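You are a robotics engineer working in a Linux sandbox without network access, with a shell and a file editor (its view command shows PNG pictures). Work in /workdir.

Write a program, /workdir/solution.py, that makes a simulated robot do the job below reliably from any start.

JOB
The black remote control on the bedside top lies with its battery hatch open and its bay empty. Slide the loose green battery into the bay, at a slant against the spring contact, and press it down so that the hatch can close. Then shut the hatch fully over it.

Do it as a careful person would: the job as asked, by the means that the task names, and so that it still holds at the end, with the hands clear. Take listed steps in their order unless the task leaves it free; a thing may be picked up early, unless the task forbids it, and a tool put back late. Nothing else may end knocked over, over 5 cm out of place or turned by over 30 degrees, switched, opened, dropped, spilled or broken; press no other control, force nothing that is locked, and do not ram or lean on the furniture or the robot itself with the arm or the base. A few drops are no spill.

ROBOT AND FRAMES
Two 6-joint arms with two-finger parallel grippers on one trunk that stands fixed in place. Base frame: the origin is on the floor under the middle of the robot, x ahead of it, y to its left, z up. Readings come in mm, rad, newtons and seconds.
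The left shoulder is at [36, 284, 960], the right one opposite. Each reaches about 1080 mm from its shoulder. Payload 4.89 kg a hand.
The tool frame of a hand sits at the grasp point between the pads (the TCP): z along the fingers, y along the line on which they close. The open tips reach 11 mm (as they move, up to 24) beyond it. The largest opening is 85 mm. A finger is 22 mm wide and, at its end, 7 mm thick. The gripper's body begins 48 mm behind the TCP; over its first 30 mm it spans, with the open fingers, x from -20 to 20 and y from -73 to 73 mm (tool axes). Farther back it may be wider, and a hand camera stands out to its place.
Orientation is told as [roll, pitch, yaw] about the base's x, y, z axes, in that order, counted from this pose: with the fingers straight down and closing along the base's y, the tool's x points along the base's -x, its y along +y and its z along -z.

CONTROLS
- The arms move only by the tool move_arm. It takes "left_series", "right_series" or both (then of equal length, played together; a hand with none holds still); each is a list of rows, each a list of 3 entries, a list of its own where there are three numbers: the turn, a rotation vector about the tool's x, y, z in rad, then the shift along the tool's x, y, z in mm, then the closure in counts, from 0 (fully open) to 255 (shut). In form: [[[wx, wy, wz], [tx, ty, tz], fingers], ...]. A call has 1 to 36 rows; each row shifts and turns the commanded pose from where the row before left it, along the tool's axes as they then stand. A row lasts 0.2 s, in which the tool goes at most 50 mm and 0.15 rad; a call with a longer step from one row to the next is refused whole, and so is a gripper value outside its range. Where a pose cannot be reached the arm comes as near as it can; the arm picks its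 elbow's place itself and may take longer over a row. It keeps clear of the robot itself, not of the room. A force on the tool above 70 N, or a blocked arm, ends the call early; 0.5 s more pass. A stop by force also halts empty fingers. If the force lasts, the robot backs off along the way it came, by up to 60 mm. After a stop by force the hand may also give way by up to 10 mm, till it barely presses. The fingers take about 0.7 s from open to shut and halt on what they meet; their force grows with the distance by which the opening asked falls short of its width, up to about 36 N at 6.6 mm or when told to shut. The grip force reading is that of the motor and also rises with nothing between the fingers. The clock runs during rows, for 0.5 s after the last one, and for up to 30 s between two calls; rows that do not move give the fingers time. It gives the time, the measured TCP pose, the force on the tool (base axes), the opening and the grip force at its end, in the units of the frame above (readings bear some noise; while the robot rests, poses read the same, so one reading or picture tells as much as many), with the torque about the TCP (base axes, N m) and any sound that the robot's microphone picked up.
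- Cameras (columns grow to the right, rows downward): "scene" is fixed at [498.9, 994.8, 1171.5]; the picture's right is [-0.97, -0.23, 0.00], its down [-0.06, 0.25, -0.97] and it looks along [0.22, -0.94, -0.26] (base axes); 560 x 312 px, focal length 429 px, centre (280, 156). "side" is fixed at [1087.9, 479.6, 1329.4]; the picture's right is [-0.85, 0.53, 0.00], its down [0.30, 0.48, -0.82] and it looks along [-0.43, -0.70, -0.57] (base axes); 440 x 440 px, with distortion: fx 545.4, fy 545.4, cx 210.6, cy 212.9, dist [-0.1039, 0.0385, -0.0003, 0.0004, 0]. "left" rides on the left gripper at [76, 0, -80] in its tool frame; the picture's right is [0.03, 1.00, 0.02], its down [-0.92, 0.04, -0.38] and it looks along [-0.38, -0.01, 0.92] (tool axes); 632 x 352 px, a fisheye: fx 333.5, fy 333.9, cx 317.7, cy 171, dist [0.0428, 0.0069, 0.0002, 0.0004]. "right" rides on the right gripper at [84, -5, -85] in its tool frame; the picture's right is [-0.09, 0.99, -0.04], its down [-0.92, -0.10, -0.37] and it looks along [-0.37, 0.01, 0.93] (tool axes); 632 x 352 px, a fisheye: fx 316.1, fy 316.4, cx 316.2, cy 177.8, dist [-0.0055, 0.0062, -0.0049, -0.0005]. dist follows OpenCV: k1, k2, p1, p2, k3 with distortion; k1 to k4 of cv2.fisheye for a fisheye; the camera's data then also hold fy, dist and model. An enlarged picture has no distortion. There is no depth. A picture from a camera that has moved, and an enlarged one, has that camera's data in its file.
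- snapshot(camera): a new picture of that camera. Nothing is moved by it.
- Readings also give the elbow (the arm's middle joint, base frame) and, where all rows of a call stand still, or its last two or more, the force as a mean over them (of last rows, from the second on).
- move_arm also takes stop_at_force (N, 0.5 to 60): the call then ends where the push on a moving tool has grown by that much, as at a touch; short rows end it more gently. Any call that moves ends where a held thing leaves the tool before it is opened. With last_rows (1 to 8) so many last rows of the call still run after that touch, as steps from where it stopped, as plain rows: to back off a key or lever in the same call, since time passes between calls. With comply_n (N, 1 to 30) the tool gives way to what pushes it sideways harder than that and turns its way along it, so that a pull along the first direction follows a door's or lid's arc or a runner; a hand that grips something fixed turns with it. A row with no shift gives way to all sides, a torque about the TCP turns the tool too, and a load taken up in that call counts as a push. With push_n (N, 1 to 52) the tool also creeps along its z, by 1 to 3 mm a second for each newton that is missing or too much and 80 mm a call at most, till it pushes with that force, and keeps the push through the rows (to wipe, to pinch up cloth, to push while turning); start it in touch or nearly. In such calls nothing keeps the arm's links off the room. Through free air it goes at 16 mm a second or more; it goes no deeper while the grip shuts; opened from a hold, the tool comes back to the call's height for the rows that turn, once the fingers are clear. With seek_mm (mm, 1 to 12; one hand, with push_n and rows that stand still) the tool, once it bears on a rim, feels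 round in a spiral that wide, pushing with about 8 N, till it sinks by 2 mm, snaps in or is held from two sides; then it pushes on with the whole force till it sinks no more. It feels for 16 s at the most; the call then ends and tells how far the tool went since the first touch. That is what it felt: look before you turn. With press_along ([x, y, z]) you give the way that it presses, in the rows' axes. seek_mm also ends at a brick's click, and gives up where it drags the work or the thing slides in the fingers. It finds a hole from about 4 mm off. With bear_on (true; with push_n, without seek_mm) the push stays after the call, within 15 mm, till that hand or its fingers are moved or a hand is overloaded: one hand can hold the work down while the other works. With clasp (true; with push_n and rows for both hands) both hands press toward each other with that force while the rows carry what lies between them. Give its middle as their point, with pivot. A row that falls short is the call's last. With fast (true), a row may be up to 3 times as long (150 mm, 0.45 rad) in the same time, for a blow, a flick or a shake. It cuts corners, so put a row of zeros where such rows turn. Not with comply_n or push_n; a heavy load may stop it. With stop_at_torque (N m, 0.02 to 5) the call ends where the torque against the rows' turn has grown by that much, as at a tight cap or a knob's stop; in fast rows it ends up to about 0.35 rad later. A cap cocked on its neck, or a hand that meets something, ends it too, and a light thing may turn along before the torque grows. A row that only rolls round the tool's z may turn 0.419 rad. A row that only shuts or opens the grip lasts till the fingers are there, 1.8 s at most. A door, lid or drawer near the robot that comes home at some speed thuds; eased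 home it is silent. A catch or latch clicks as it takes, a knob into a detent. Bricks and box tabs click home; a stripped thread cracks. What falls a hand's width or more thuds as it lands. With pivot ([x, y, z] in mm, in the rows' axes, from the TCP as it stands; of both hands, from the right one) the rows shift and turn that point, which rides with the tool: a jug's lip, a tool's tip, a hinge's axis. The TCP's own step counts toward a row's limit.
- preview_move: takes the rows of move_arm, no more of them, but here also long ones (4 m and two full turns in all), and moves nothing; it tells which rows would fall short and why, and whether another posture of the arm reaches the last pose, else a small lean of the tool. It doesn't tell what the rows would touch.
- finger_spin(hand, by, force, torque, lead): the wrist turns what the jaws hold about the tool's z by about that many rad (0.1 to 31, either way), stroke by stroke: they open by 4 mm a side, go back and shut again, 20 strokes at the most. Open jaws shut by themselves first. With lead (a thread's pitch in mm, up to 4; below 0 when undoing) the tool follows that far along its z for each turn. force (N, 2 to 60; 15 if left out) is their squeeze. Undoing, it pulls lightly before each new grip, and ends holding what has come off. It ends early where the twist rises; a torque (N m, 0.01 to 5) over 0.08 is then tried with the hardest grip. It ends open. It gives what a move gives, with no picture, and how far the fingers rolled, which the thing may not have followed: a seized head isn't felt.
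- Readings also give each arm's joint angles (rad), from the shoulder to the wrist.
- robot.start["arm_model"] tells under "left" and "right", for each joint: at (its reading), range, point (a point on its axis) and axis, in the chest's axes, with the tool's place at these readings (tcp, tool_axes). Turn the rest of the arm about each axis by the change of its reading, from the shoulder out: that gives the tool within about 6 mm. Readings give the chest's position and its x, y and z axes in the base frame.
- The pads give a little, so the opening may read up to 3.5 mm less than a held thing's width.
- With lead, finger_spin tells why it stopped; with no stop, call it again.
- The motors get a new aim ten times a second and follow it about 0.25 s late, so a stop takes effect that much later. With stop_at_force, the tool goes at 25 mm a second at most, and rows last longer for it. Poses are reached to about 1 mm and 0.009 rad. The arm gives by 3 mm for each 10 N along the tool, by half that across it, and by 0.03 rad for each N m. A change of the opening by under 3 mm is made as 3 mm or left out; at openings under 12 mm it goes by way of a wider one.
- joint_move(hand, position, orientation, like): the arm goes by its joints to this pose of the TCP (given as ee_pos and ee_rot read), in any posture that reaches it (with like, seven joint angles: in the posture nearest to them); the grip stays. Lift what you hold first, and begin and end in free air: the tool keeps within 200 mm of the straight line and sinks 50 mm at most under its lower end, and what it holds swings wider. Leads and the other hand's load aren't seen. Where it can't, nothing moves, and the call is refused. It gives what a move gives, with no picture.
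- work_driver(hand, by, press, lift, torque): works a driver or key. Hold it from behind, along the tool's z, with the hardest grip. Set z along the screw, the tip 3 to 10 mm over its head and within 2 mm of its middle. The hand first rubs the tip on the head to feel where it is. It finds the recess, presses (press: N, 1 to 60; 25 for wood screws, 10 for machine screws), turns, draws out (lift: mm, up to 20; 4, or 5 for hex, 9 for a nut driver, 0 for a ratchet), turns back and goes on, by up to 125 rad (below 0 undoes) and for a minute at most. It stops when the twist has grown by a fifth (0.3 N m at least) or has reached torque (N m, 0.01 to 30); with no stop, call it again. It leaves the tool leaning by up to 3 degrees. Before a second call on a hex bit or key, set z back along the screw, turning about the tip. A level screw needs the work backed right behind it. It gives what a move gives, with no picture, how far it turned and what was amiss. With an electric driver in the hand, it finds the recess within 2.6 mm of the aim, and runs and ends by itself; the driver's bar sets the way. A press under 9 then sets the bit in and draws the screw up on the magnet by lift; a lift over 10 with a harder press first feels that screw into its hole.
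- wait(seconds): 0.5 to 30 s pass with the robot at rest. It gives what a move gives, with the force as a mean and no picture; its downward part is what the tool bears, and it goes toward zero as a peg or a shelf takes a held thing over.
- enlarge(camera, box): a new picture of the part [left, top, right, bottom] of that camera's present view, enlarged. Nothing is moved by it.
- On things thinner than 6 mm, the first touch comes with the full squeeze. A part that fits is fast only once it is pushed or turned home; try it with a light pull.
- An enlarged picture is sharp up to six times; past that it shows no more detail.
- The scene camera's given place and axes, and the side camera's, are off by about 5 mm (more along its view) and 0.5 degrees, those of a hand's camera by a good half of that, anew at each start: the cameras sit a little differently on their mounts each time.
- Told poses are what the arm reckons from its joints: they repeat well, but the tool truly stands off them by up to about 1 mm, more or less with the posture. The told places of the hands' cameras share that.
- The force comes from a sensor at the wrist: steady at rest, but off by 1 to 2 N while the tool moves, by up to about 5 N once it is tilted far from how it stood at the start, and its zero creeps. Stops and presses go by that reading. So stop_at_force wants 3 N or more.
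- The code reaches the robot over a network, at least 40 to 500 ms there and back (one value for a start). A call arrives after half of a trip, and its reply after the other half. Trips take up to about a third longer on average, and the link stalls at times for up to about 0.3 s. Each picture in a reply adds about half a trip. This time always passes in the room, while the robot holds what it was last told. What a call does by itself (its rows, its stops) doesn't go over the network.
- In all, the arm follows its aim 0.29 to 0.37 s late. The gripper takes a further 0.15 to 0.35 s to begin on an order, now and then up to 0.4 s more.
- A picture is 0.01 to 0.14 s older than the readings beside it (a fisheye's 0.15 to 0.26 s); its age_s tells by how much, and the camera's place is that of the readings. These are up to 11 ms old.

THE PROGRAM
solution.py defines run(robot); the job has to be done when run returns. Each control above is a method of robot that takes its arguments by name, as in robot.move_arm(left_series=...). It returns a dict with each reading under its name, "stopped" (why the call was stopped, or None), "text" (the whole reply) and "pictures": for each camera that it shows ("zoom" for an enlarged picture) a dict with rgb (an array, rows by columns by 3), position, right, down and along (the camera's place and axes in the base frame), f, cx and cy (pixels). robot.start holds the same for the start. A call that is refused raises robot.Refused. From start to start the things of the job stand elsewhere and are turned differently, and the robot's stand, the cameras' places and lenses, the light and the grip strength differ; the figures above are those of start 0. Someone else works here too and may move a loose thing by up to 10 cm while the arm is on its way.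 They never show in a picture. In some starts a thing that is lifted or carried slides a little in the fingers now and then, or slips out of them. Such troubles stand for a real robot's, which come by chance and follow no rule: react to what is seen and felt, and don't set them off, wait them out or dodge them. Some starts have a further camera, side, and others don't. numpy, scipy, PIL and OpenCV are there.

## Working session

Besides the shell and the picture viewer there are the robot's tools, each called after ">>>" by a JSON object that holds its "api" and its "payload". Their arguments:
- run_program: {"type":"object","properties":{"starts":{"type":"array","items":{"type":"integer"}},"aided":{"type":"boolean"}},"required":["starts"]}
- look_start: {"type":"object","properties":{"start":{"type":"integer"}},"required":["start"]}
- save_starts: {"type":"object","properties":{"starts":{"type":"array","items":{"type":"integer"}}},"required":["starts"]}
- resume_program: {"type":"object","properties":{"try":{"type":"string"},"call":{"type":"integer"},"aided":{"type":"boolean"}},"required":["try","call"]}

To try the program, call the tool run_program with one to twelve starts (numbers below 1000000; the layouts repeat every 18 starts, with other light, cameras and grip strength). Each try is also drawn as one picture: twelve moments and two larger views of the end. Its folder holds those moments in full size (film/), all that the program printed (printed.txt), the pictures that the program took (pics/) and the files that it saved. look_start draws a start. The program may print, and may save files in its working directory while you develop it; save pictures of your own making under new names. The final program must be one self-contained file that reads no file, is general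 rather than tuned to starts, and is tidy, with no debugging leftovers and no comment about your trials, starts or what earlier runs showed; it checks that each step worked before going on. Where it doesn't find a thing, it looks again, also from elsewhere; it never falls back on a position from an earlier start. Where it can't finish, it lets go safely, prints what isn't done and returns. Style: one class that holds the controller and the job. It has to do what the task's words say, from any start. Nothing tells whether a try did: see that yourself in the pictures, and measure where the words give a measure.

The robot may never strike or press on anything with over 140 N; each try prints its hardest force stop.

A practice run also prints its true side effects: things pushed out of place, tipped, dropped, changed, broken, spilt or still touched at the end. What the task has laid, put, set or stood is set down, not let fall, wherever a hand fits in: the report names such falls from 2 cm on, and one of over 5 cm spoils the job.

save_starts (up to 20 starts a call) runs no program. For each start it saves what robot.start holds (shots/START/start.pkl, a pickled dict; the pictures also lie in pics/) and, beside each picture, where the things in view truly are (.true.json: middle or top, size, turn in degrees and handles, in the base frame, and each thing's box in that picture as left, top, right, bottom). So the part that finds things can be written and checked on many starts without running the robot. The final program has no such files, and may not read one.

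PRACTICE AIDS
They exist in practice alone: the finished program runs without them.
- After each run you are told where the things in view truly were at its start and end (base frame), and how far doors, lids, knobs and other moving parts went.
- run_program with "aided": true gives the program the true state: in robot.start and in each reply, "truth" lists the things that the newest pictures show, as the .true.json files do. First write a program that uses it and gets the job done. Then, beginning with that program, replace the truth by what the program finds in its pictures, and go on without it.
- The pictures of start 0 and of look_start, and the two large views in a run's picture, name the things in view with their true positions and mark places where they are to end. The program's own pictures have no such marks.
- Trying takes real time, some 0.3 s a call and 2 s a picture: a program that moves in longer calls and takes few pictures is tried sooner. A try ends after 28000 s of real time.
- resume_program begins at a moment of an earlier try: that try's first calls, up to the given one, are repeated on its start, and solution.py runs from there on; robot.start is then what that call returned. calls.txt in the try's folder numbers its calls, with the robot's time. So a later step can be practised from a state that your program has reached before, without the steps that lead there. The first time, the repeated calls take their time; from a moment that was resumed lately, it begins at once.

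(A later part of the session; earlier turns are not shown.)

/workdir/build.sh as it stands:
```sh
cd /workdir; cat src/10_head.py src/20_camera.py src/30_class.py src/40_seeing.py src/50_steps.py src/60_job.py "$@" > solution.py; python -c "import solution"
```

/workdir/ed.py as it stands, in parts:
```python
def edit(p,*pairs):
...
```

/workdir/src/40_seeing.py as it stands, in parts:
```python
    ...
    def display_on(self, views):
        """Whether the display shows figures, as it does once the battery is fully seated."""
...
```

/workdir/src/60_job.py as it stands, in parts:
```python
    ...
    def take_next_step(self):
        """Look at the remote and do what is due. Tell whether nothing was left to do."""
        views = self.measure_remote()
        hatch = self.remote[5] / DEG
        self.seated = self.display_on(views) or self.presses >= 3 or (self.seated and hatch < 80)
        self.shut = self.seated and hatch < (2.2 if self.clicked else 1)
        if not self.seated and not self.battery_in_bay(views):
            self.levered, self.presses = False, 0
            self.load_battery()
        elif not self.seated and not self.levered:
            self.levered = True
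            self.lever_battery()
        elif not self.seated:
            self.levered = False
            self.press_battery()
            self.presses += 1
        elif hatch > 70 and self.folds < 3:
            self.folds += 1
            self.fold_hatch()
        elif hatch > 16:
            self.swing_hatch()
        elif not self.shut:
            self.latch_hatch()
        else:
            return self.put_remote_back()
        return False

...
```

```bash
cd /workdir && cat src/40_seeing*
```

```text
    # ---- Seeing ----

    def view_of(self, picture):
        return make_view(picture, self.mount, self.tip, self.axes, self.reading["left_grip_width"])

    def wide_view(self):
        return self.view_of(self.robot.snapshot(camera="left")["pictures"]["left"])

    def close_view(self, points):
        """An enlarged picture of these points, or a wide one if they are out of sight."""
        lens = self.lens
        pixels = project(lens, lens.tip + (points - self.tip) @ self.axes @ lens.hand.T)
        box = np.clip([pixels.min(0) - 16, pixels.max(0) + 16], 0, lens.bright.shape[::-1])
        try:
            reply = self.robot.enlarge(camera="left", box=box.astype(int).ravel().tolist())
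        except self.robot.Refused:
            return self.wide_view()
        return self.view_of(reply["pictures"]["zoom"])

    def remote_view(self):
        corners = vectors(*combinations([-28, 28], [BAY_END - 10, DISPLAY_END + 8], [0, RIM]))
        edge = HINGE + apply(turn(X, -self.remote[5]), vectors([-22, 22], HATCH[0, 1], 0))
        return self.close_view(self.on_remote(np.vstack([corners, edge])))

    def calibrate_camera(self):
        """Find from the fingers how the camera sits on the hand, and tell whether that worked."""
        views = []
        for opening, sides in ((WIDE_OPEN, [-1]), (WIDE_OPEN, [1]), (0, [-1, 1])):
            self.set_fingers(opening)
            side, y, z = combinations(sides, [0, 10], [0, -42])
            pad = vectors(PAD_HALF, side * (opening / 2 + y), z - tip_retreat(opening))
            views.append(self.close_view(self.tip + pad @ self.axes.T))
        guess = search(pad_outline, [self.tip], grid(9, 9, 10.5, 1.5), views, 1.2)[1]
        tip, shares = fit(pad_outline, guess, [5, 5, 5], views, (2, 1, 0.5))
        if shares.min() > 0.65:
            self.mount = np.r_[(self.tip - tip) @ self.axes, 0, 0, 0]
        return shares.min() > 0.65

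    def calibrate_tilt(self, views):
        """Find the camera's tilt at which views of the remote from all around agree best."""
        values, shares = fit(tilted_remote_outline, np.r_[self.remote, 0, 0, 0],
                             [8] * 3 + [0.1] * 3 + [0.015] * 3, views, (2, 1, 1, 0.5))
        self.shares = shares
        if shares[0] > 0.7:
            self.remote, self.mount = values[:6], np.r_[self.mount[:3], values[6:]]

    def spot_remote(self, views):
        """Seek the remote behind the reddest spots of wide views, and tell whether it is there."""
        known = self.remote is not None
        height, scale, hatch = self.remote[[2, 4, 5]] if known else (690, 1, 107 * DEG)
        rises = np.zeros(1) if known else np.arange(-170, 171, 5)
        found = []
        for view in views:
            for ray in spots_in(view, -view.green, 10, 5):
                key = view.eye + ray * (height + POWER_KEY[2] - view.eye[2]) / ray[2]
                guesses = [np.r_[key - scale * turn(Z, yaw) @ POWER_KEY, yaw, scale, hatch]
                           for yaw in np.arange(-49, 50, 7) * DEG]
                if ray[2] < -0.2:
                    found.append(search(remote_outline, guesses, np.outer(rises, ray / ray[2]),
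                                        views, 4))
        for _, guess in sorted(found, key=lambda entry: -entry[0])[:4]:
            guess = search(remote_outline, varied(guess, 4, np.arange(0.91, 1.1, 0.03)),
                           grid(6, 9, 6, 3), views, 3)[1]
            values, shares = fit(remote_outline, guess, [20, 20, 20, 0.2, 0.1, 0.2], views,
                                 (6, 4, 2, 1))
            if shares[:2].min() > 0.55 and abs(values[4] - 1) < 0.18:
                self.remote = np.r_[values[:2], height, values[3], scale, hatch] if known else values
                return True
        return False

    def fit_remote(self, views):
        """Measure the remote near its expected place, and tell whether it is there."""
        guesses = varied(self.remote, 3, self.remote[3] + np.arange(-16, 17, 4) * DEG)
        guess = search(remote_outline, guesses, grid(18, 18, 0, 3), views, 2.5)[1]
        free = 1 if self.first_spots is None else 1e-4
        spread = [8, 8, 8 * free, 0.1, 0.1 * free, 0.1]
        guess = fit(remote_outline, guess, spread, views, (5, 3, 2))[0]
        guess = search(remote_outline, varied(guess, 5, np.arange(0, 114, 2) * DEG), np.zeros((1, 3)),
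                       views, 1.5)[1]
        values, shares = fit(remote_outline, guess, spread, views, (2, 1, 1, 0.5))
        self.shares = shares
        if shares[0] < 0.6 or shares[1] < 0.3:
            return False
        self.remote = values
        return True

    def measure_remote(self):
        """Measure the remote from two sides. If it is not where expected, seek it anew."""
        before = self.on_remote(SPOTS)
        for attempt in range(4):
            views, wide = [], []
            for side in (-1, 1):
                self.look_from(self.on_remote([0, 44, 30]),
                               self.remote_axes @ [-0.45 - 0.15 * attempt, 0.2 + 0.35 * side, 1],
                               210 + 40 * attempt, self.remote[3] - side * 20 * DEG)
                views.append(self.remote_view())
                if attempt:
                    wide.append(self.wide_view())
            if self.fit_remote(views):
                if self.first_spots is None:
                    self.first_spots = self.on_remote(SPOTS)
                elif not self.touched:  # where someone else has laid it is now its place
                    self.first_spots += self.on_remote(SPOTS) - before
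                self.touched = False
                return views
            self.spot_remote(wide)
        raise Setback("the remote is not to be seen")

    def confirm_remote(self):
        """Make sure, just before touching it, that the remote still lies where it was measured."""
        view = self.wide_view()
        shown = sum(np.isfinite(sample(view, image, points[seen])).sum()
                    for image, points, _, seen in remote_outline(self.remote, view))
        here, anywhere = (search(remote_outline, [self.remote], grid(far, far, 0, 4), [view], 3)[0]
                          for far in (4, 100))
        self.doubted = shown >= 12 and anywhere > 1.3 * here + 0.04 and not self.doubted
        self.shares = np.array([shown / 100, here, anywhere])
        if self.doubted:
            raise Setback("the remote seems to have been moved")
        self.touched = True

    def covered_by_remote(self, view, points, margin):
        """Whether the remote lies before each point, and whether it lies in line with it at all."""
        eye, local, swing = self.in_remote(view.eye), self.in_remote(points), turn(X, -self.remote[5])
        return np.logical_or(
            behind_box(eye, local, BODY[0] - margin, BODY[1] + margin),
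            behind_box((eye - HINGE) @ swing, (local - HINGE) @ swing,
                       HATCH[0] - margin, HATCH[1] + margin))

    def fit_niche(self, views):
        """Find the corner of the top that the remote lies on, and tell whether that worked."""
        guesses = [np.r_[self.remote[:3] - [160, 160, 0], yaw, self.scale]
                   for yaw in np.arange(-15, 16, 2.5) * DEG]
        guess = search(niche_outline, guesses, grid(160, 160, 0, 8), views, 8)[1]
        values, shares = fit(niche_outline, guess, [20, 20, 0.01, 0.1, 0.02], views, (10, 6, 3))
        self.shares = shares
        if shares.mean() > 0.5:
            self.niche = values[:3], turn(Z, values[3])
        return shares.mean() > 0.5

    def wood_in(self, view):
        """A mask of the pixels that have the colour of the top."""
        x, y = combinations(np.arange(10, TOP_DEPTH, 12), np.arange(10, TOP_WIDTH, 12))
        points = self.niche[0] + self.scale * vectors(x, y, 0) @ self.niche[1].T
        points = points[~behind_hand(view, points)]
        green, blue, bright = (np.nanmedian(sample(view, image, points))
                               for image in (view.green, view.blue, view.bright))
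        strength = view.green / green
        wood = ((strength > 0.55) & (strength < 1.7) & (np.abs(view.blue - strength * blue) < 0.16)
                & (view.bright > bright - 1.3))
        return ndimage.minimum_filter(wood, 3).astype(np.float32)

    def map_things(self, views):
        """Carve out of the niche all space through which some view shows the wood behind it."""
        size = np.array([TOP_DEPTH * self.scale, TOP_WIDTH * self.scale, TALLEST_THING])
        inside = VOXEL * np.moveaxis(np.indices((size / VOXEL).astype(int) + 1), 0, -1)
        points = self.niche[0] + inside @ self.niche[1].T
        clear, covered = 0, 0
        for view in views:
            wood = sample(view, self.wood_in(view), points)
            sight = inside - self.in_niche(view.eye) + 1e-9
            exits = ((size + 400 * Z) * (sight > 0) - inside) / sight
            behind = inside + sight * exits.min(-1, keepdims=True)
            backed = (behind[..., 0] > 2) & (behind[..., 1] < size[1] - 2)
            free = ~behind_hand(view, points) & ~self.covered_by_remote(view, points, 7)[1]
            clear += free & (wood > 0.9)
            covered += free & backed & (wood < 0.5)
        votes = np.where(covered >= 2 + 2 * clear, 1, -0.5 * np.minimum(clear, 2))
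        votes[inside[..., 2] < 12] = 0
        support = np.cumsum(votes, axis=2)
        heights = VOXEL * ndimage.grey_opening(support.argmax(2) * (support.max(2) > 2), 2)
        labels, count = ndimage.label(heights)
        for patch in (labels == label + 1 for label in range(count)):
            if patch.sum() <= 28 and heights[patch].max() <= 32:  # no larger than the battery
                heights[patch] = 0
        solid = (heights[..., None] > 0) & (inside[..., 2] <= heights[..., None] + 24)
        solid[-1, 0, 0] = True
        self.things = VOXEL * (ndimage.distance_transform_edt(~solid) - 0.5)

    def distance_to_things(self, points):
        """Distance to the other things. Until they are mapped, they may fill the whole niche."""
        inside = self.in_niche(points)
        if self.things is None:
            return box_distance(inside, 0, [TOP_DEPTH, TOP_WIDTH * self.scale, TALLEST_THING - 20])
        near = np.clip(inside, 0, VOXEL * (np.array(self.things.shape) - 1))
        distance = ndimage.map_coordinates(self.things, np.moveaxis(near / VOXEL, -1, 0), order=1)
        return np.hypot(distance + VOXEL, np.linalg.norm(inside - near, axis=-1)) - VOXEL

    def spot_battery(self, views):
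        """Poses on the top that look like the battery in wide views, the plainest first."""
        height = self.remote[2] + self.scale * CELL_RADIUS
        shifts = np.vstack([grid(20, 20, 0, 4) + rise * Z for rise in (0, RIM / 2, RIM)])
        found, tried = [], []
        for view in views:
            for ray in spots_in(view, np.minimum(view.green, 0.5), 20, 12):
                middle = view.eye + ray * (height - view.eye[2]) / ray[2]
                outside = box_distance(self.in_niche(middle) / self.scale, 0, [TOP_DEPTH, TOP_WIDTH, 9])
                if ray[2] < 0 and outside < 25 and all(np.linalg.norm(middle - p) > 10 for p in tried):
                    tried.append(middle)
                    guesses = [np.r_[middle, yaw, self.scale, 0] for yaw in np.arange(0, 180, 15) * DEG]
                    found.append(search(battery_outline, guesses, shifts, views, 3))
        poses = []
        for score, pose in sorted(found, key=lambda entry: -entry[0])[:8]:
            if self.near_remote(pose[:3]):  # there it may lie raised or at a slant
                guesses = [pose + [0, 0, 0, yaw * DEG, 0, pitch * DEG]
                           for yaw in range(-24, 25, 8) for pitch in range(-36, 37, 12)]
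                score, pose = search(battery_outline, guesses, grid(12, 12, 15, 3), views, 3)
            if score > 0.3 and all(np.linalg.norm(pose[:3] - p[:3]) > 30 for p in poses):
                poses.append(pose)
        return poses[:3]

    def near_remote(self, point):
        return box_distance(self.in_remote(point) * [1, 1, 0], *BODY) < CELL_LENGTH / 2

    def battery_view(self, middle):
        return self.close_view(middle + grid(32, 32, 0, 32))

    def battery_pose(self, middle, direction):
        return np.r_[middle, np.arctan2(-direction[0], direction[1]), self.scale,
                     np.arcsin(direction[2])]

    def fit_battery(self, guesses, shifts, views, rise=0, pitch=0):
        """The middle and direction of the battery near these poses, or None.

        Rise and pitch tell by how much its height and its slant are unknown.
        """
        spread = [5, 5, rise + 0.01, 0.2, 1e-4, pitch + 1e-4]
        guess = search(battery_outline, guesses, shifts, views, 1)[1]
        guess = fit(battery_outline, guess, spread, views, (1.5, 1))[0]
        axes = lying_axes(turn(Z, guess[3]) @ turn(X, guess[5]) @ Y,
                          sum(view.eye - guess[:3] for view in views))
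        guesses = varied(guess, 5, guess[5] + np.arange(-pitch, pitch + DEG, 3 * DEG))
        guess = search(battery_outline, guesses, grid(0, 7, rise, 0.5) @ axes.T, views, 0.7)[1]
        values, shares = fit(battery_outline, guess, spread, views, (0.5, 0.5))
        self.shares = shares
        if shares.mean() > (0.6 if len(views) > 1 else 0.45):
            return values[:3], turn(Z, values[3]) @ turn(X, values[5]) @ Y
        return None

    def relief_at(self, end, outward, view):
        """How much relief shows on one end of the battery; NaN if the view does not show it."""
        if (dot(unit(view.eye - end), outward) < 0.35 or behind_hand(view, end)
                or self.covered_by_remote(view, end, 3)[0]):
            return np.nan
        u, v = np.meshgrid(*[np.linspace(-4.5, 4.5, 37)] * 2)
        tones = sample(view, view.bright, end + vectors(u, 0, v) @ lying_axes(outward).T)
        disc = np.hypot(u, v) < 3.5
        tones = ndimage.gaussian_filter(tones, 2)[disc]
        shading = np.stack([u ** 0, u, v, u * u, u * v, v * v], -1)[disc]
        return np.std(tones - shading @ (np.linalg.pinv(shading) @ tones))

    def orient_battery(self, views):
        """Let the battery's direction point from the end that shows a nub to the flat one."""
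        middle, direction = self.cell
        sleeve = middle + self.scale * NUB / 2 * direction
        for view, (index, outward) in itertools.product(views, enumerate([direction, -direction])):
            end = sleeve + self.scale * (CELL_LENGTH - NUB) / 2 * outward
            self.reliefs[index] = np.nan_to_num(self.relief_at(end, outward, view),
                                                nan=self.reliefs[index])
        if self.reliefs[0] > self.reliefs[1]:
            self.cell, self.reliefs = (2 * sleeve - middle, -direction), self.reliefs[::-1]

    def measure_battery(self, pose, steepness):
        """Look at what may be the battery from both ends, and tell whether it is."""
        views = []
        for yaw in (pose[3], pose[3] + np.pi):
            outward = turn(Z, yaw) @ Y
            self.look_from(pose[:3], outward + steepness * Z, 170,
                           np.arctan2(-outward[1], -outward[0]), (14, 24))
            views.append(self.battery_view(pose[:3]))
        return self.judge_battery(pose, views)

    def judge_battery(self, pose, views):
        """Seek the battery in close views; on or against the remote it may lie at a slant."""
        raised = self.near_remote(pose[:3])
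        self.cell = self.fit_battery(varied(pose, 3, pose[3] + np.arange(-12, 13, 4) * DEG),
                                     grid(7.5, 7.5, 7.5 * raised, 1.5), views,
                                     3 + 7 * raised, 24 * DEG * raised)
        if self.cell is not None:
            self.reliefs = [NUB_RELIEF, NUB_RELIEF]
            self.orient_battery(views)
        return self.cell is not None

    def confirm_battery(self):
        """Measure the battery once more from just above it."""
        pose = self.battery_pose(*self.cell)
        views = [self.battery_view(pose[:3])]
        self.cell = self.fit_battery(varied(pose, 3, pose[3] + np.array([-6, 0, 6]) * DEG),
                                     grid(10, 10, 0, 1.2), views)
        if self.cell is None:
            raise Setback("the battery is no longer where it lay")
        self.orient_battery(views)

    def measure_held(self):
        """Measure how the battery sits in the fingers, and tell how far its flat end has slid."""
        middle, direction = self.tip + self.axes @ self.held[0], self.axes @ self.held[1]
        view = self.battery_view(middle)
        closing = self.axes[:, 1]
        guesses = [self.battery_pose(middle, twist @ direction)
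                   for twist in turn(closing, np.arange(-16, 17) * DEG)]
        shifts = np.outer(np.arange(-9, 9.1, 0.3), unit(np.cross(closing, middle - view.eye)))
        score, pose = search(battery_outline, guesses, shifts, [view], 0.7)
        if score < search(battery_outline, [guesses[16]], np.zeros((1, 3)), [view], 0.7)[0] + 0.12 or score < 0.25:
            return 0
        now = turn(Z, pose[3]) @ turn(X, pose[5]) @ Y
        self.held = (pose[:3] - self.tip) @ self.axes, now @ self.axes
        return np.linalg.norm(pose[:3] - middle + CELL_LENGTH / 2 * (now - direction))

    def battery_in_bay(self, views):
        crest = self.on_remote(vectors(0, np.linspace(-14, 8, 12), BAY_FLOOR + 2 * CELL_RADIUS))
        return any(np.mean(sample(view, view.green, crest) > 0.2) > 0.8 for view in views)

    def display_on(self, views):
        """Whether the display shows figures, as it does once the battery is fully seated."""
        points = self.on_remote(DISPLAY.mean(0) + grid(14, 8, 0, 1))
        shares = []
        for view in views:
            tones = sample(view, view.bright, points[~behind_hand(view, points)])
            tones = tones[np.isfinite(tones)]
            if len(tones) > len(points) / 2:
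                shares.append(np.mean(tones < np.percentile(tones, 85) - 0.6))
        return min(shares, default=0) > 0.1
```

```bash
cd /workdir && cat src/50_steps*
```

```text
    # ---- Choosing how to hold and insert the battery ----

    def hold(self, pitch, inset):
        """Middle and direction of the battery in a hand that grips it by its plus end."""
        axes = turn(X, -pitch) @ turn(Z, 90 * DEG) @ DOWN
        tip = vectors(0, inset - self.scale * CELL_LENGTH / 2,
                      1.5 - self.scale * CELL_RADIUS + PAD_HALF * np.abs(np.sin(pitch)))
        return -tip @ axes, Y @ axes

    def plan_insertion(self, held):
        """The best pose at which the held battery's flat end meets the spring at a slant."""
        slant, roll = combinations(np.arange(22, 43, 2) * DEG, np.arange(-10, 46, 2.5) * DEG)
        cell_axes = self.remote_axes @ turn(X, -slant) @ turn(Y, -roll)
        axes = cell_axes @ lying_axes(held[1], -Z).T
        flat_end = self.on_remote(vectors(0, SPRING_FACE - CELL_RADIUS * np.sin(slant),
                                          BAY_FLOOR + CELL_RADIUS * np.cos(slant)))
        tips = flat_end - apply(axes, held[0] + held[1] * self.scale * CELL_LENGTH / 2)
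        way = apply(self.remote_axes, [[0, 0, 0], [0, -6, 0], [0, -6, 26]])
        slack = self.slack(tips[:, None] + way, axes[:, None], 21, WORK_MARGINS,
                           self.remote[5]).min(1)
        cost = (np.abs(slant - 26 * DEG) + 0.7 * np.abs(roll)) / DEG
        index = np.argmin(cost + 300 * np.maximum(1 - slack, 0) + 8 * np.maximum(2 - slack, 0))
        return tips[index], axes[index], slack[index], cost[index]

    def room_to_insert(self):
        return max(self.plan_insertion(self.hold(pitch * DEG, 4))[2] for pitch in (-10, -5, 0, 5))

    def plan_grasp(self):
        """The best pose, opening and its slack for taking the battery so that it can be inserted."""
        middle, direction = self.cell
        roll, skew = combinations(np.arange(-12, 13, 4) * DEG, np.array([-8, 0, 8]) * DEG)
        frames = lying_axes(direction) @ turn(Z, skew) @ turn(Y, roll)
        choices = []
        for pitch, inset in itertools.product(np.arange(-20, 16, 5) * DEG, (4, 8)):
            held = self.hold(pitch, inset)
            later_slack, later_cost = self.plan_insertion(held)[2:]
            axes = frames @ lying_axes(held[1], -Z).T
            tips = middle - apply(axes, held[0])
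            for opening in (30, 22):
                slack = self.slack(tips[:, None] + np.outer([0, 15, 30], Z), axes[:, None],
                                   opening, WORK_MARGINS).min(1)
                cost = (later_cost - inset - opening / 2 + (
                    0.8 * abs(pitch) + opening / 12 * np.abs(roll) + 3 * np.abs(skew)) / DEG)
                choices += zip(cost, tips, axes, itertools.repeat(opening),
                               np.minimum(slack, later_slack))
        return min(choices, key=lambda choice: choice[0] + 300 * max(1 - choice[4], 0))[1:]

    def plan_any_grasp(self):
        """The same for merely moving the battery: anywhere across it, or by its two ends."""
        middle, direction = self.cell
        choices = []
        for width, yaws, reach in ((2 * CELL_RADIUS, [-90, 90], 26), (CELL_LENGTH, [0, 180], 10)):
            yaw, pitch, roll, aside = combinations(
                np.radians(yaws), np.arange(-50, 51, 10) * DEG, np.array([-8, 0, 8]) * DEG,
                np.linspace(-reach, reach, 9))
            frames = lying_axes(direction) @ turn(Z, yaw)
            axes = frames @ turn(X, roll) @ turn(Y, pitch) @ DOWN
            height = 1.5 - self.scale * CELL_RADIUS + PAD_HALF * np.abs(np.sin(pitch))
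            tips = middle + apply(frames, vectors(aside, 0, height))
            core = middle + np.outer(np.linspace(-19, 19, 20), direction) - tips[:, None]
            x, _, z = np.moveaxis(core @ axes, -1, 0)
            depth = np.minimum(PAD_HALF - np.abs(x), -z).max(1)
            opening = self.scale * width + 9
            slack = self.slack(tips[:, None] + np.outer([0, 15, 30], Z), axes[:, None],
                               opening, WORK_MARGINS).min(1)
            cost = (width / 3 - 6 * depth + 0.3 * np.abs(aside)
                    + (2 * np.abs(roll) + 0.2 * np.abs(pitch)) / DEG)
            choices += zip(cost, tips, axes, itertools.repeat(opening), np.minimum(slack, depth / 2))
        return min(choices, key=lambda choice: choice[0] + 300 * max(1 - choice[4], 0))[1:]

    # ---- Work with the shut fingertips ----

    @staticmethod
    def foremost(axes, direction):
        """Offset from the fingertips' middle to their part that leads in a direction."""
        along = apply(np.swapaxes(axes, -1, -2), direction)
        return apply(axes, np.clip(along / 0.15, -1, 1) * [PAD_HALF, PAD_THICK, 0])

    def pushing_axes(self):
        """Candidate orientations for pushing, and what each one costs."""
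        lean, toward, yaw = combinations(
            np.arange(10, 61, 5) * DEG, self.remote[3] + np.arange(75, 196, 10) * DEG,
            self.remote[3] + np.arange(-90, 136, 22.5) * DEG)
        axes = leaning(lean, toward, yaw)
        change = Rotation.from_matrix(axes @ self.aim_axes.T).magnitude()
        return axes, (lean + 0.1 * change) / DEG

    def press_to(self, force, zero):
        """Go deeper or shallower until the fingertips press down with about this force."""
        for _ in range(5):
            missing = force - (self.force - zero)[2]
            if abs(missing) < 0.2 * force:
                return
            self.shift(-Z * np.clip(GIVE * missing, -5, 5), step=1.5)

    def slide_remote(self, pull, spots):
        """Slide the remote, with the fingertips resting on the first spot that is in easy reach."""
        axes, cost = self.pushing_axes()
        spot, pose = combinations(np.arange(len(spots)), np.arange(len(axes)))
        axes, cost = axes[pose], cost[pose] + 40 * spot
        tips = self.on_remote(spots)[spot] - self.foremost(axes, -Z)
        margins = dict(TOUCH_MARGINS, hatch=4) if self.remote[5] > 20 * DEG else TOUCH_MARGINS
        slack = np.minimum(
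            self.slack(tips[:, None] + [16 * Z, 0 * Z], axes[:, None], 0, margins).min(1),
            self.slack(tips[:, None] + [pull / 2, pull, pull + 20 * Z], axes[:, None], 0,
                       ROOM_MARGINS).min(1))
        index = self.best(slack, cost, "slide the remote")
        self.set_fingers(0)
        self.travel(tips[index] + 16 * Z, axes[index])
        self.confirm_remote()
        zero = self.force
        if self.shift(-24 * Z, step=1.5, touch=3):
            self.resting_force()
            self.press_to(5, zero)
            self.shift(pull, step=4)
            self.remote[:3] += pull
        self.shift(24 * Z, step=5)

    def can_draw_remote(self, way):
        """Whether the top is free for the remote to slide this far toward its display."""
        x, y = combinations([-HALF_WIDTH, 0, HALF_WIDTH], np.linspace(0.25, 1, 4) * way / self.scale)
        front = self.on_remote(vectors(x, DISPLAY_END + y, RIM))
        return (self.distance_to_things(front).min() > 15
                and np.linalg.norm(front - self.cell[0], axis=1).min() > 45
                and self.in_niche(front)[:, 1].max() < TOP_WIDTH * self.scale - 10)

    def plan_draw(self):
        """How far to slide the remote out of the corner, so that bay and hatch are in reach."""
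        here, costs = self.remote.copy(), {}
        for way in [0, *filter(self.can_draw_remote, range(20, 101, 20))]:
            self.remote[:3] = here[:3] + way * self.remote_axes[:, 1]
            try:
                upright = max(self.plan_fold()[2] / DEG - 65, 0)
            except Setback:
                upright = 50
            costs[way] = (0.15 * way + upright + 60 * max(1.5 - self.room_to_insert(), 0)
                          + 100 * max(0.8 - self.plan_any_grasp()[3], 0))
            if min(costs.values()) < 0.15 * way + 12:
                break
        self.remote = here
        return min(costs, key=costs.get)

    def draw_remote(self, way):
        self.slide_remote(way * self.remote_axes[:, 1], SPOTS[1:])

    # ---- The steps ----

    def check_grip(self):
        width = CELL_LENGTH if abs(self.held[1][1]) > 0.7 else 2 * CELL_RADIUS
        if abs(self.reading["left_grip_width"] - width * self.scale) > 4:
            self.held = None
            raise Setback("the battery is not in the fingers")

    def take_battery(self, plan):
        """Grip the battery as planned, and lift it a little, away from the edges of the top."""
        for _ in range(4):
            tip, axes, opening, slack = plan()
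            if slack < LEAST_SLACK:
                raise Setback("there is no room to take the battery")
            self.set_fingers(opening)
            self.travel(tip + 28 * Z, axes)
            middle, direction = self.cell
            self.confirm_battery()
            turned = lying_axes(self.cell[1]) @ lying_axes(direction).T
            moved = self.cell[0] + turned @ (tip - middle) - tip
            if np.linalg.norm(moved) < 4 and dot(self.cell[1], direction) > np.cos(3 * DEG):
                break
        else:
            raise Setback("the battery does not lie still")
        self.move(tip + moved + 18 * Z, rest=0)
        lower_finger = (opening / 2 + PAD_THICK) * abs(axes[2, 1]) - tip_retreat(opening)
        touched = self.shift((min(lower_finger, 0) - 22) * Z, step=1.5, touch=3)
        if touched and self.tip[2] - lower_finger > tip[2] + 3.5:
            self.shift(25 * Z)
            raise Setback("the fingers landed on something")
        self.shift((0.5 + tip_retreat(opening) - tip_retreat(opening - 10)) * Z)
        self.set_fingers(0)
        middle, direction = (self.cell[0] - self.tip) @ self.axes, self.cell[1] @ self.axes
        kept = Y if abs(direction[1]) > 0.7 else 1 - Y
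        self.held = middle * (1 - Y), unit(direction * kept)
        place = self.in_niche(self.cell[0])[:2]
        inward = self.niche[1][:, :2] @ (np.clip(place, 45, TOP_WIDTH * self.scale - 45) - place)
        shifts = np.outer([1, 0.5, 0], inward)
        roomy = self.slack(self.aim_tip + shifts, self.aim_axes, opening, dict(WORK_MARGINS, body=8))
        shift = shifts[np.argmax((roomy > 1) | [False, False, True])]
        self.follow(self.aim_tip + [2 * Z, shift + 5 * Z, shift + 14 * Z], [self.aim_axes] * 3, step=4)
        self.check_grip()

    def plan_laying(self):
        """The nearest pose for laying the battery down where it will be easy to take again."""
        x, y, yaw = combinations(np.arange(45, 230, 18), np.arange(45, TOP_WIDTH * self.scale - 44, 18),
                                 np.arange(0, 360, 20) * DEG)
        middles = self.niche[0] + vectors(x, y, self.scale * CELL_RADIUS) @ self.niche[1].T
        slack = (self.scale * box_distance(self.in_remote(middles), *BODY) - CELL_LENGTH / 2) / 20
        for held, opening in ((self.hold(-5 * DEG, 6), 30),
                              (self.held, self.reading["left_grip_width"] + 9)):
            axes = turn(Z, yaw) @ lying_axes(held[1], -Z).T
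            tips = middles - apply(axes, held[0])
            slack = np.minimum(slack, self.slack(tips, axes, opening, WORK_MARGINS) / 1.5)
        spin = self.spin(tips, axes) - self.spin(self.aim_tip, self.aim_axes)
        cost = 0.3 * np.linalg.norm(tips - self.aim_tip, axis=1) + 10 * np.abs(spin)
        index = self.best(slack, cost, "lay the battery down")
        return tips[index], axes[index]

    def lay_battery_down(self):
        tip, axes = self.plan_laying()
        self.travel(tip + 12 * Z, axes, exact=False)
        self.shift(-17 * Z, step=1.5, touch=3)
        self.held = self.cell = None
        self.set_fingers(self.reading["left_grip_width"] + 9)
        self.shift(25 * Z, step=6)

    def insert_battery(self):
        """Lower the flat end into the bay, slide it against the spring and let go."""
        along = self.remote_axes[:, 1]
        self.measure_held()
        for _ in range(4):
            tip, axes, slack, _ = self.plan_insertion(self.held)
            if slack < LEAST_SLACK:
                raise Setback("the battery sits badly in the fingers")
            self.travel(tip - 6 * along + 26 * Z, axes)
            self.check_grip()
            if self.measure_held() < 1.5:
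                break
        self.confirm_remote()
        touched = self.shift(-30 * Z, step=1.5, touch=3)
        if not touched or self.tip[2] > tip[2] + 4:
            self.shift(28 * Z, step=5)
            raise Setback("the battery did not reach the floor of the bay")
        self.shift(0.8 * Z)
        self.shift(7.5 * along, step=1, touch=4)
        self.held = None
        self.set_fingers(2 * CELL_RADIUS * self.scale + 7)
        self.shift(22 * Z - 5 * along, step=5)

    def lever_battery(self):
        """Push the battery into its spring until its plus end dips behind the contact.

        A plain push would slide the remote away. So one corner of the shut fingertips
        pins the rim of the bay, and the hand twists about it until the other corner pushes.
        """
        tilt, lean, side = combinations(np.arange(10, 33, 2) * DEG, np.arange(14, 39, 4) * DEG,
                                        np.array([-90, 90]) * DEG)
        twists = side[:, None] + np.linspace(-10, 18, 8) * DEG
        axes = (self.remote_axes @ turn(Y, -tilt) @ turn(X, -lean))[:, None] @ turn(Z, twists) @ DOWN
        corners = apply(axes, np.sign(side)[:, None, None] * [-PAD_HALF, PAD_THICK, 0])
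        tips = self.on_remote([-BAY_HALF - 3.3, -22, RIM]) - corners
        along = self.remote_axes[:, 1]
        starts = tips[:, 0] - 9 * along + 14 * Z
        margins = dict(TOUCH_MARGINS, hatch=4)
        slack = np.minimum(self.slack(tips, axes, 0, margins).min(1),
                           self.slack(starts, axes[:, 0], 0, margins))
        index = self.best(slack, (2 * tilt + 0.5 * np.abs(lean - 26 * DEG)) / DEG, "push the battery")
        self.set_fingers(0)
        self.travel(starts[index], axes[index, 0])
        self.confirm_remote()
        zero = self.force
        if self.shift(-22 * Z, step=1.5, touch=3):
            self.resting_force()
            self.move(self.tip + Z)
            self.shift(9 * along, step=1.5)
            self.press_to(13, zero)
            self.follow(self.aim_tip + corners[index, 0] - corners[index], axes[index])
        self.shift(24 * Z - 4 * along, step=3)

    def plan_press(self):
        """Axes, and the fingertips' offset from the battery's crest, for pressing in the bay."""
        axes, cost = self.pushing_axes()
        local = self.remote_axes.T @ axes
        face = vectors(*combinations(np.linspace(-1, 1, 15) * PAD_HALF,
                                     np.linspace(-1, 1, 9) * PAD_THICK, [0]))
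        flanks = vectors(*combinations([-PAD_HALF, PAD_HALF], [-PAD_THICK, PAD_THICK],
                                       [-2, -4, -6, -9]))
        backs = vectors(*combinations([-8, 0, 8], [-13, -10, 10, 13], [-6, -10]))
        lead = self.foremost(local, -Z)
        points = np.vstack([face, flanks, backs]) @ np.swapaxes(local, 1, 2) - lead[:, None]
        sideways = np.arange(-8.0, 8.1)
        x, z = points[:, None, :, 0] + sideways[:, None], points[:, None, :, 2]
        radius = CELL_RADIUS * self.scale
        crest = np.where(np.abs(x) < radius, np.sqrt(np.abs(radius ** 2 - x ** 2)) - radius, -99)
        on_cell = (crest - z).max(-1)
        rim = self.scale * (RIM - BAY_FLOOR - 2 * CELL_RADIUS)
        on_rim = np.where(np.abs(x) > BAY_HALF * self.scale, rim - z, -50).max(-1)
        spare = ndimage.minimum_filter1d(on_cell - on_rim, 5, axis=1, mode="constant", cval=-99)
        column = spare.argmax(1)
        offsets = apply(self.remote_axes, vectors(
            sideways[column], 0, on_cell[np.arange(len(axes)), column]) - lead)
        crests = self.on_remote([[0, -17, 42], [0, -17, 17], [0, 0, 42], [0, 0, 17]])
        margins = dict(TOUCH_MARGINS, hatch=4)
        slack = self.slack(crests + offsets[:, None], axes[:, None], 0, margins).min(1)
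        index = self.best(slack, cost + 15 * np.maximum(2 - spare.max(1), 0), "press the battery")
        return axes[index], offsets[index]

    def press_battery(self):
        """Press the battery down, first at its raised end and then at its middle."""
        axes, offset = self.plan_press()
        self.set_fingers(0)
        for y in (-17, 0):
            above = self.on_remote([0, y, 42]) + offset
            self.travel(above, axes)
            self.confirm_remote()
            zero = self.force
            self.shift(-32 * self.scale * Z, step=1.5, touch=3)
            self.resting_force()
            for force in (11, 14, 18, 24):
                self.press_to(force, zero)
                raised = self.in_remote(self.tip - offset)[2] - BAY_FLOOR - 2 * CELL_RADIUS
                self.shares = np.array([raised / 10])
                if raised < 2.5:
                    break
                self.shift(1.8 * self.remote_axes[:, 1] * (y < 0), step=1)
            self.shift((above - self.aim_tip) * Z, step=5)
            if raised >= 2.5:
                raise Setback("the battery did not go down into the bay")

    def plan_fold(self):
        """Poses that turn the pinched hatch forward, with the angle left and the remote's swivel.

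        Where the wrist has little room, the remote swivels a little about its hinge.
        """
        tilt, side, angle, swivel = combinations(
            np.arange(15, 71, 5) * DEG, np.array([-90, 90]) * DEG,
            np.arange(45 * DEG, self.remote[5] - 8 * DEG, 6 * DEG), np.array([0, -9, -18]) * DEG)
        parts = np.linspace(0, 1, 9)
        angles = self.remote[5] + np.outer(angle - self.remote[5], parts)
        body_axes = self.remote_axes @ turn(Z, np.outer(swivel, parts))
        hatch_axes = body_axes @ turn(X, -angles)
        axes = hatch_axes @ (turn(Z, -tilt) @ turn(Y, side) @ np.array([-Z, -X, Y]).T)[:, None]
        hinge = self.on_remote(HINGE)
        tips = hinge + self.scale * apply(hatch_axes, [-10, -57, 0]) + 7 * axes[..., 2]
        margins = dict(TOUCH_MARGINS, body=6)
        slack = np.min([self.slack(tips - back * axes[..., 2], axes, 20, margins)
                        for back in (0, 30)], (0, 2))
        swept = hinge + self.scale * apply(body_axes, [HALF_WIDTH, DISPLAY_END - HINGE[1], 0])
        free = self.distance_to_things(swept).min(1)
        slack[(swivel != 0) & (free < 15)] = 0
        spin = self.spin(tips, axes)
        cost = (2 * np.maximum(angle, 60 * DEG) + 0.3 * angle - 0.7 * swivel + 0.1 * tilt
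                + 0.1 * np.abs(np.diff(spin)).sum(1) + 0.05 * np.abs(spin[:, 0])) / DEG
        index = self.best(slack, cost + 20 * np.maximum(1.8 - slack, 0), "take hold of the hatch")
        return tips[index], axes[index], angle[index], swivel[index]

    def fold_hatch(self):
        """Pinch the upright hatch and turn it forward: a push would slide the remote away."""
        tips, axes, angle, swivel = self.plan_fold()
        hinge = self.on_remote(HINGE)
        self.set_fingers(20)
        self.travel(tips[0] - 30 * axes[0, :, 2], axes[0])
        self.confirm_remote()
        if self.move(tips[0], step=4, touch=5):
            self.move(tips[0] - 30 * axes[0, :, 2], step=6)
            raise Setback("the fingers met the edge of the hatch")
        self.set_fingers(0)
        self.follow(tips, axes, step=5)
        self.remote[3] += swivel
        self.remote[:3] += hinge - self.on_remote(HINGE)
        self.remote[5] = angle
        self.set_fingers(20)
        self.shift(-30 * self.aim_axes[:, 2], step=6)

    def swing_hatch(self):
        """Push the leaning hatch along its arc until it lies on its catch."""
        axes, cost = self.pushing_axes()
        angles = np.linspace(self.remote[5] + 14 * DEG, 9 * DEG, 8)
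        hatch_axes = turn(X, -angles)
        points = self.on_remote(HINGE + apply(hatch_axes, [0, -60, 1]))
        inward = -apply(self.remote_axes, hatch_axes[..., 2])
        tips = points - self.foremost(axes[:, None], inward)
        ahead = np.r_[self.remote[5], angles[1:] - 12 * DEG]
        slack = self.slack(tips, axes[:, None], 0, WORK_MARGINS, ahead).min(1)
        index = self.best(slack, cost, "swing the hatch")
        self.set_fingers(0)
        self.travel(tips[index, 0], axes[index])
        self.confirm_remote()
        self.follow(tips[index], [axes[index]] * len(angles), step=5)
        self.shift(20 * Z, step=6)
        self.remote[5] = 9 * DEG

    def latch_hatch(self):
        """Press near the hatch's free end, harder and harder, until its catch clicks."""
        axes, cost = self.pushing_axes()
        tips = self.on_remote([0, BAY_END + 5, RIM + 2]) - self.foremost(axes, -Z)
        slack = self.slack(tips[:, None] + np.outer([24, 0], Z), axes[:, None], 0,
                           TOUCH_MARGINS).min(1)
        index = self.best(slack, cost, "press the hatch")
        self.set_fingers(0)
        self.travel(tips[index] + 24 * Z, axes[index])
        self.confirm_remote()
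        zero = self.force
        self.clicked = False
        try:
            if self.shift(-28 * Z, step=2, touch=4):
                for _ in range(24):
                    force = self.force - zero
                    if self.clicked or np.linalg.norm(force) > 63:
                        break
                    self.shift(0.25 * force * [1, 1, 0] - (3 if force[2] < 42 else 2) * Z, step=1.5)
        except Setback:
            if not self.clicked:  # a stiff catch that gives way can trip the force limit
                raise
        self.shift((tips[index][2] + 24 - self.aim_tip[2]) * Z, step=5)

    def put_remote_back(self):
        """Slide the remote toward where it lay. Tell whether it is there already."""
        pulls = (self.first_spots - self.on_remote(SPOTS)) * [1, 1, 0]
        pull = pulls.mean(0)
        if np.linalg.norm(pull) > 28:
            self.slide_remote(0.9 * pull, SPOTS[np.argsort(-self.on_remote(SPOTS) @ pull)])
        elif np.linalg.norm(pulls[1] - pulls[0]) > 50:
            self.slide_remote(pulls[1], SPOTS[1:])
        else:
            return True
        return False
```

View /workdir/pics/m.png

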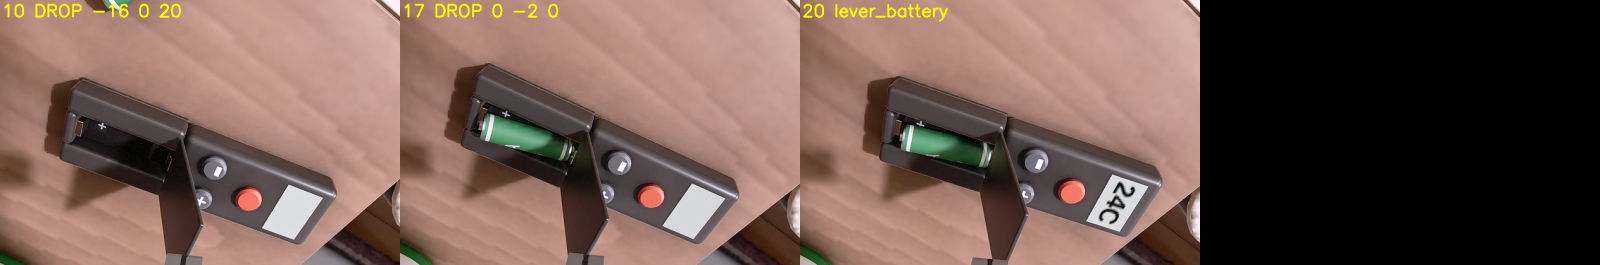

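```bash
cd /workdir; cat src/dev_log.py src/dev_drop.py drop.txt lg.sh t16.py; cat runs/031_start14/log.txt | tail -60; ls runs/031_start14; cat runs/031_start14/printed.txt
```

```text
import pickle
np.set_printoptions(precision=1,suppress=True,linewidth=170)
class Log(BatteryJob):
    shots=[]; tag='start'; lines=[]
    def view_of(s,P):
        s.shots.append(dict(P,tip=s.tip,axes=s.axes,tag=s.tag,opening=s.reading['left_grip_width'],mount=s.mount,remote=None if getattr(s,'remote',None) is None else s.remote.copy(),niche=getattr(s,'niche',None),cell=getattr(s,'cell',None),held=getattr(s,'held',None)))
        return super().view_of(P)
    def note(s,*a): s.lines.append('%5.0f #%d '%(s.reading['time_s'],len(s.shots))+' '.join(str(x) for x in a))
    def travel(s,*a,**k):
        s.miss=0
        try: super().travel(*a,**k)
        finally:
            if s.miss>2: s.note('  MISS %.1f'%s.miss,s.tag)
    def best(s,slack,cost,purpose):
        i=super().best(slack,cost,purpose)
        if slack[i]<.95: s.note('  TIGHT',purpose,'%.2f'%slack[i])
        return i
def wrap(name):
    f=getattr(BatteryJob,name)
    def g(s,*a,**k):
        old=s.tag; s.tag=name; s.shares=getattr(s,'shares','')
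        try: r=f(s,*a,**k)
        except Setback as e: s.note(name,'SETBACK',str(e)[:80]); raise
        finally: s.tag=old
        x=''
        if name in('spot_remote','fit_remote') and s.remote is not None: x=s.remote*[1,1,1,1/DEG,100,1/DEG]
        if name in('judge_battery','confirm_battery') and s.cell is not None: x='%s %.0f %s'%(s.cell[0],s.battery_pose(*s.cell)[3]/DEG,np.round(1000*np.array(s.reliefs)))
        if name[:9]=='calibrate': x=s.mount*[1,1,1,573,573,573]
        if name=='take_battery': x=a[0].__name__,s.held
        if name=='latch_hatch': x=s.clicked
        if name=='slide_remote': x=a[0]
        s.note(name,'' if r is None else np.round(r*1,1),x,'' if isinstance(s.shares,str) or name not in('press_battery','calibrate_tilt','confirm_remote','fit_remote','fit_niche','judge_battery','confirm_battery') else np.round(100*s.shares).astype(int))
        return r
    setattr(Log,name,g)
for n in 'calibrate_camera calibrate_tilt spot_remote fit_remote fit_niche confirm_remote judge_battery confirm_battery measure_held slide_remote take_battery lay_battery_down insert_battery lever_battery press_battery fold_hatch swing_hatch latch_hatch'.split(): wrap(n)
def run(robot):
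    j=Log(robot)
    try: j.run()
    finally:
        pickle.dump(j.shots,open('shots.pkl','wb')); open('log.txt','w').write('\n'.join(j.lines)+'\n')
        pickle.dump({k:v for k,v in vars(j).items() if k not in('robot','lens','overview','reading')},open('state.pkl','wb'))

# dev only: resume after the survey and let the battery fall near the remote again and again
class Drop(Log):
    def insert_battery(s):
        if not s.drops: return super().insert_battery()
        dx,dy,yaw=s.drops.pop(0)
        tip,axes,_,_=s.plan_insertion(s.held)
        for up in range(26,70,4):
            t=tip+s.remote_axes@[dx,dy-6,up]; a=turn(Z,yaw*DEG)@axes
            if s.slack(t,a,14,TRAVEL_MARGINS)>.6: break
        else: return s.insert_battery()
        s.travel(t,a,exact=False); s.held=None; s.set_fingers(19); s.set_fingers(0); s.note('DROP',dx,dy,yaw,up)
        raise Setback('drop')
    def fold_hatch(s): raise StopIteration
def run(robot):
    r,drops=eval(open('/workdir/drop.txt').read())
    now=robot.start; S=pickle.load(open(f'/workdir/runs/{r}/shots.pkl','rb'))
    j=Drop(SimpleNamespace(start=pickle.load(open('/workdir/shots/%s/start.pkl'%r.split('start')[1],'rb'))))
    vars(j).update({k:v for k,v in pickle.load(open(f'/workdir/runs/{r}/state.pkl','rb')).items() if k in('mount','niche','things','first_spots')})
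    j.robot=robot; j.reading=now; j.aim_tip,j.aim_axes=j.tip,j.axes; j.opening=0; j.remote=S[17]['remote']; j.drops=drops; j.survey=lambda:None
    try: j.run()
    except StopIteration: print('SEATED')
    finally:
        pickle.dump(j.shots,open('shots.pkl','wb')); open('log.txt','w').write('\n'.join(j.lines)+'\n')
        pickle.dump({k:v for k,v in vars(j).items() if k not in('robot','lens','overview','reading','survey')},open('state.pkl','wb'))
MOST_STEPS=15
'028_start14',[(-30,22,0),(-16,0,20),(0,-2,0),(0,0,0)]
for r in "$@"; do echo == $r; grep -E 'calibrate_tilt|take_battery  |judge|confirm_battery|TIGHT|MISS|SETBACK|fit_remote 0|measure_held [1-9]|press_battery  |DROP|lever_battery  |latch|slide|lay_' runs/$r/log.txt | sed 's/array//g; s/  */ /g' | head -${N:-22}|cut -c1-110; done
from vis import *
ims=[]
for r in sys.argv[1:]:
    S=shots(r); L=open(f'runs/{r}/log.txt').read().split('\n'); nxt=False
    for l in L:
        if 'DROP' in l or ' lever_battery  ' in l or ' press_battery ' in l and 'MISS' not in l: nxt=l.split()[2:6]
        if 'fit_remote' in l and nxt:
            i=int(l.split('#')[1].split()[0]); im=(255*(S[i-2]['rgb'][:,:,::-1]/255.)**.7).astype(np.uint8).copy()[60:480]; cv2.putText(im,'%d '%i+' '.join(nxt),(3,26),0,.9,(0,255,255),2); ims.append(im); nxt=False
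sheet(ims,4,400)
   76 #3 fit_remote 1 [870.2  98.1 640.4  10.8  96.9 104.1] [98 87 93]
  102 #7 judge_battery 1 [783.3 207.4 647.5] -123 [ 16. 197.] [96 96 96]
  115 #8 confirm_battery  [783.1 207.7 647.5] -123 [ 16. 127.] [92 92 92]
  128 #8 take_battery  ('plan_grasp', (array([-20.4,  -0. ,  -6.6]), array([-1.,  0.,  0.]))) 
  138 #8 DROP -16 0 20 26
  149 #10 fit_remote 1 [876.1  99.7 640.4  14.2  96.9 104.1] [98 84 92]
  175 #14 judge_battery 1 [799.9  66.7 647.7] 61 [ 2. 33.] [96 96 96]
  183 #15 confirm_battery  [800.8  66.3 647.7] 61 [  2. 108.] [92 92 92]
  195 #15 take_battery  ('plan_grasp', (array([-20.3,   0. ,  -6.8]), array([-1.,  0.,  0.]))) 
  202 #15 DROP 0 -2 0 26
  212 #17 fit_remote 1 [875.9 100.1 640.4  14.1  96.9 104.2] [98 82 93]
  219 #18 confirm_remote   [36 48 48]
  239 #18 lever_battery   
  248 #20 fit_remote 1 [873.5 107.8 640.4  20.9  96.9 104.2] [98 72 93]
calls.txt
film
film.png
log.txt
pics
printed.txt
shots.pkl
solution.py
state.pkl
Setback: drop
Setback: drop
SEATED
```

```bash
cd /workdir && cat ed.py; python - <<'E'
from ed import edit
edit('src/60_job.py',("""        self.seated = self.display_on(views) or self.presses >= 3 or (self.seated and hatch < 80)
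""","""        self.seated = (self.presses >= (1 if self.display_on(views) else 3)
                       or (self.seated and hatch < 80))
"""))
edit('src/40_seeing.py',("as it does once the battery is fully seated.","as it does once the battery meets both contacts."))
E
sh build.sh src/dev_log.py; sed -n 190,200p src/20_camera.py
```

```text
def edit(p,*pairs):
    s=open(p).read()
    for a,b in pairs:
        if isinstance(a,tuple):
            i=s.index(a[0]); k=s.index(a[1],i) if a[1] else len(s); s=s[:i]+b+s[k:]
        else:
            assert s.count(a)==1,(p,a,s.count(a)); s=s.replace(a,b)
    open(p,'w').write(s)

    Returns the values, and for each part the share of its points that lie on an edge.
    """
    values, spread = np.array(guess, float), np.array(spread, float)

    def places(trial):
        return np.vstack([part[1] for view in views for part in outline(trial, view)])

    for reach in reaches:
        found = []
        for view in views:
```

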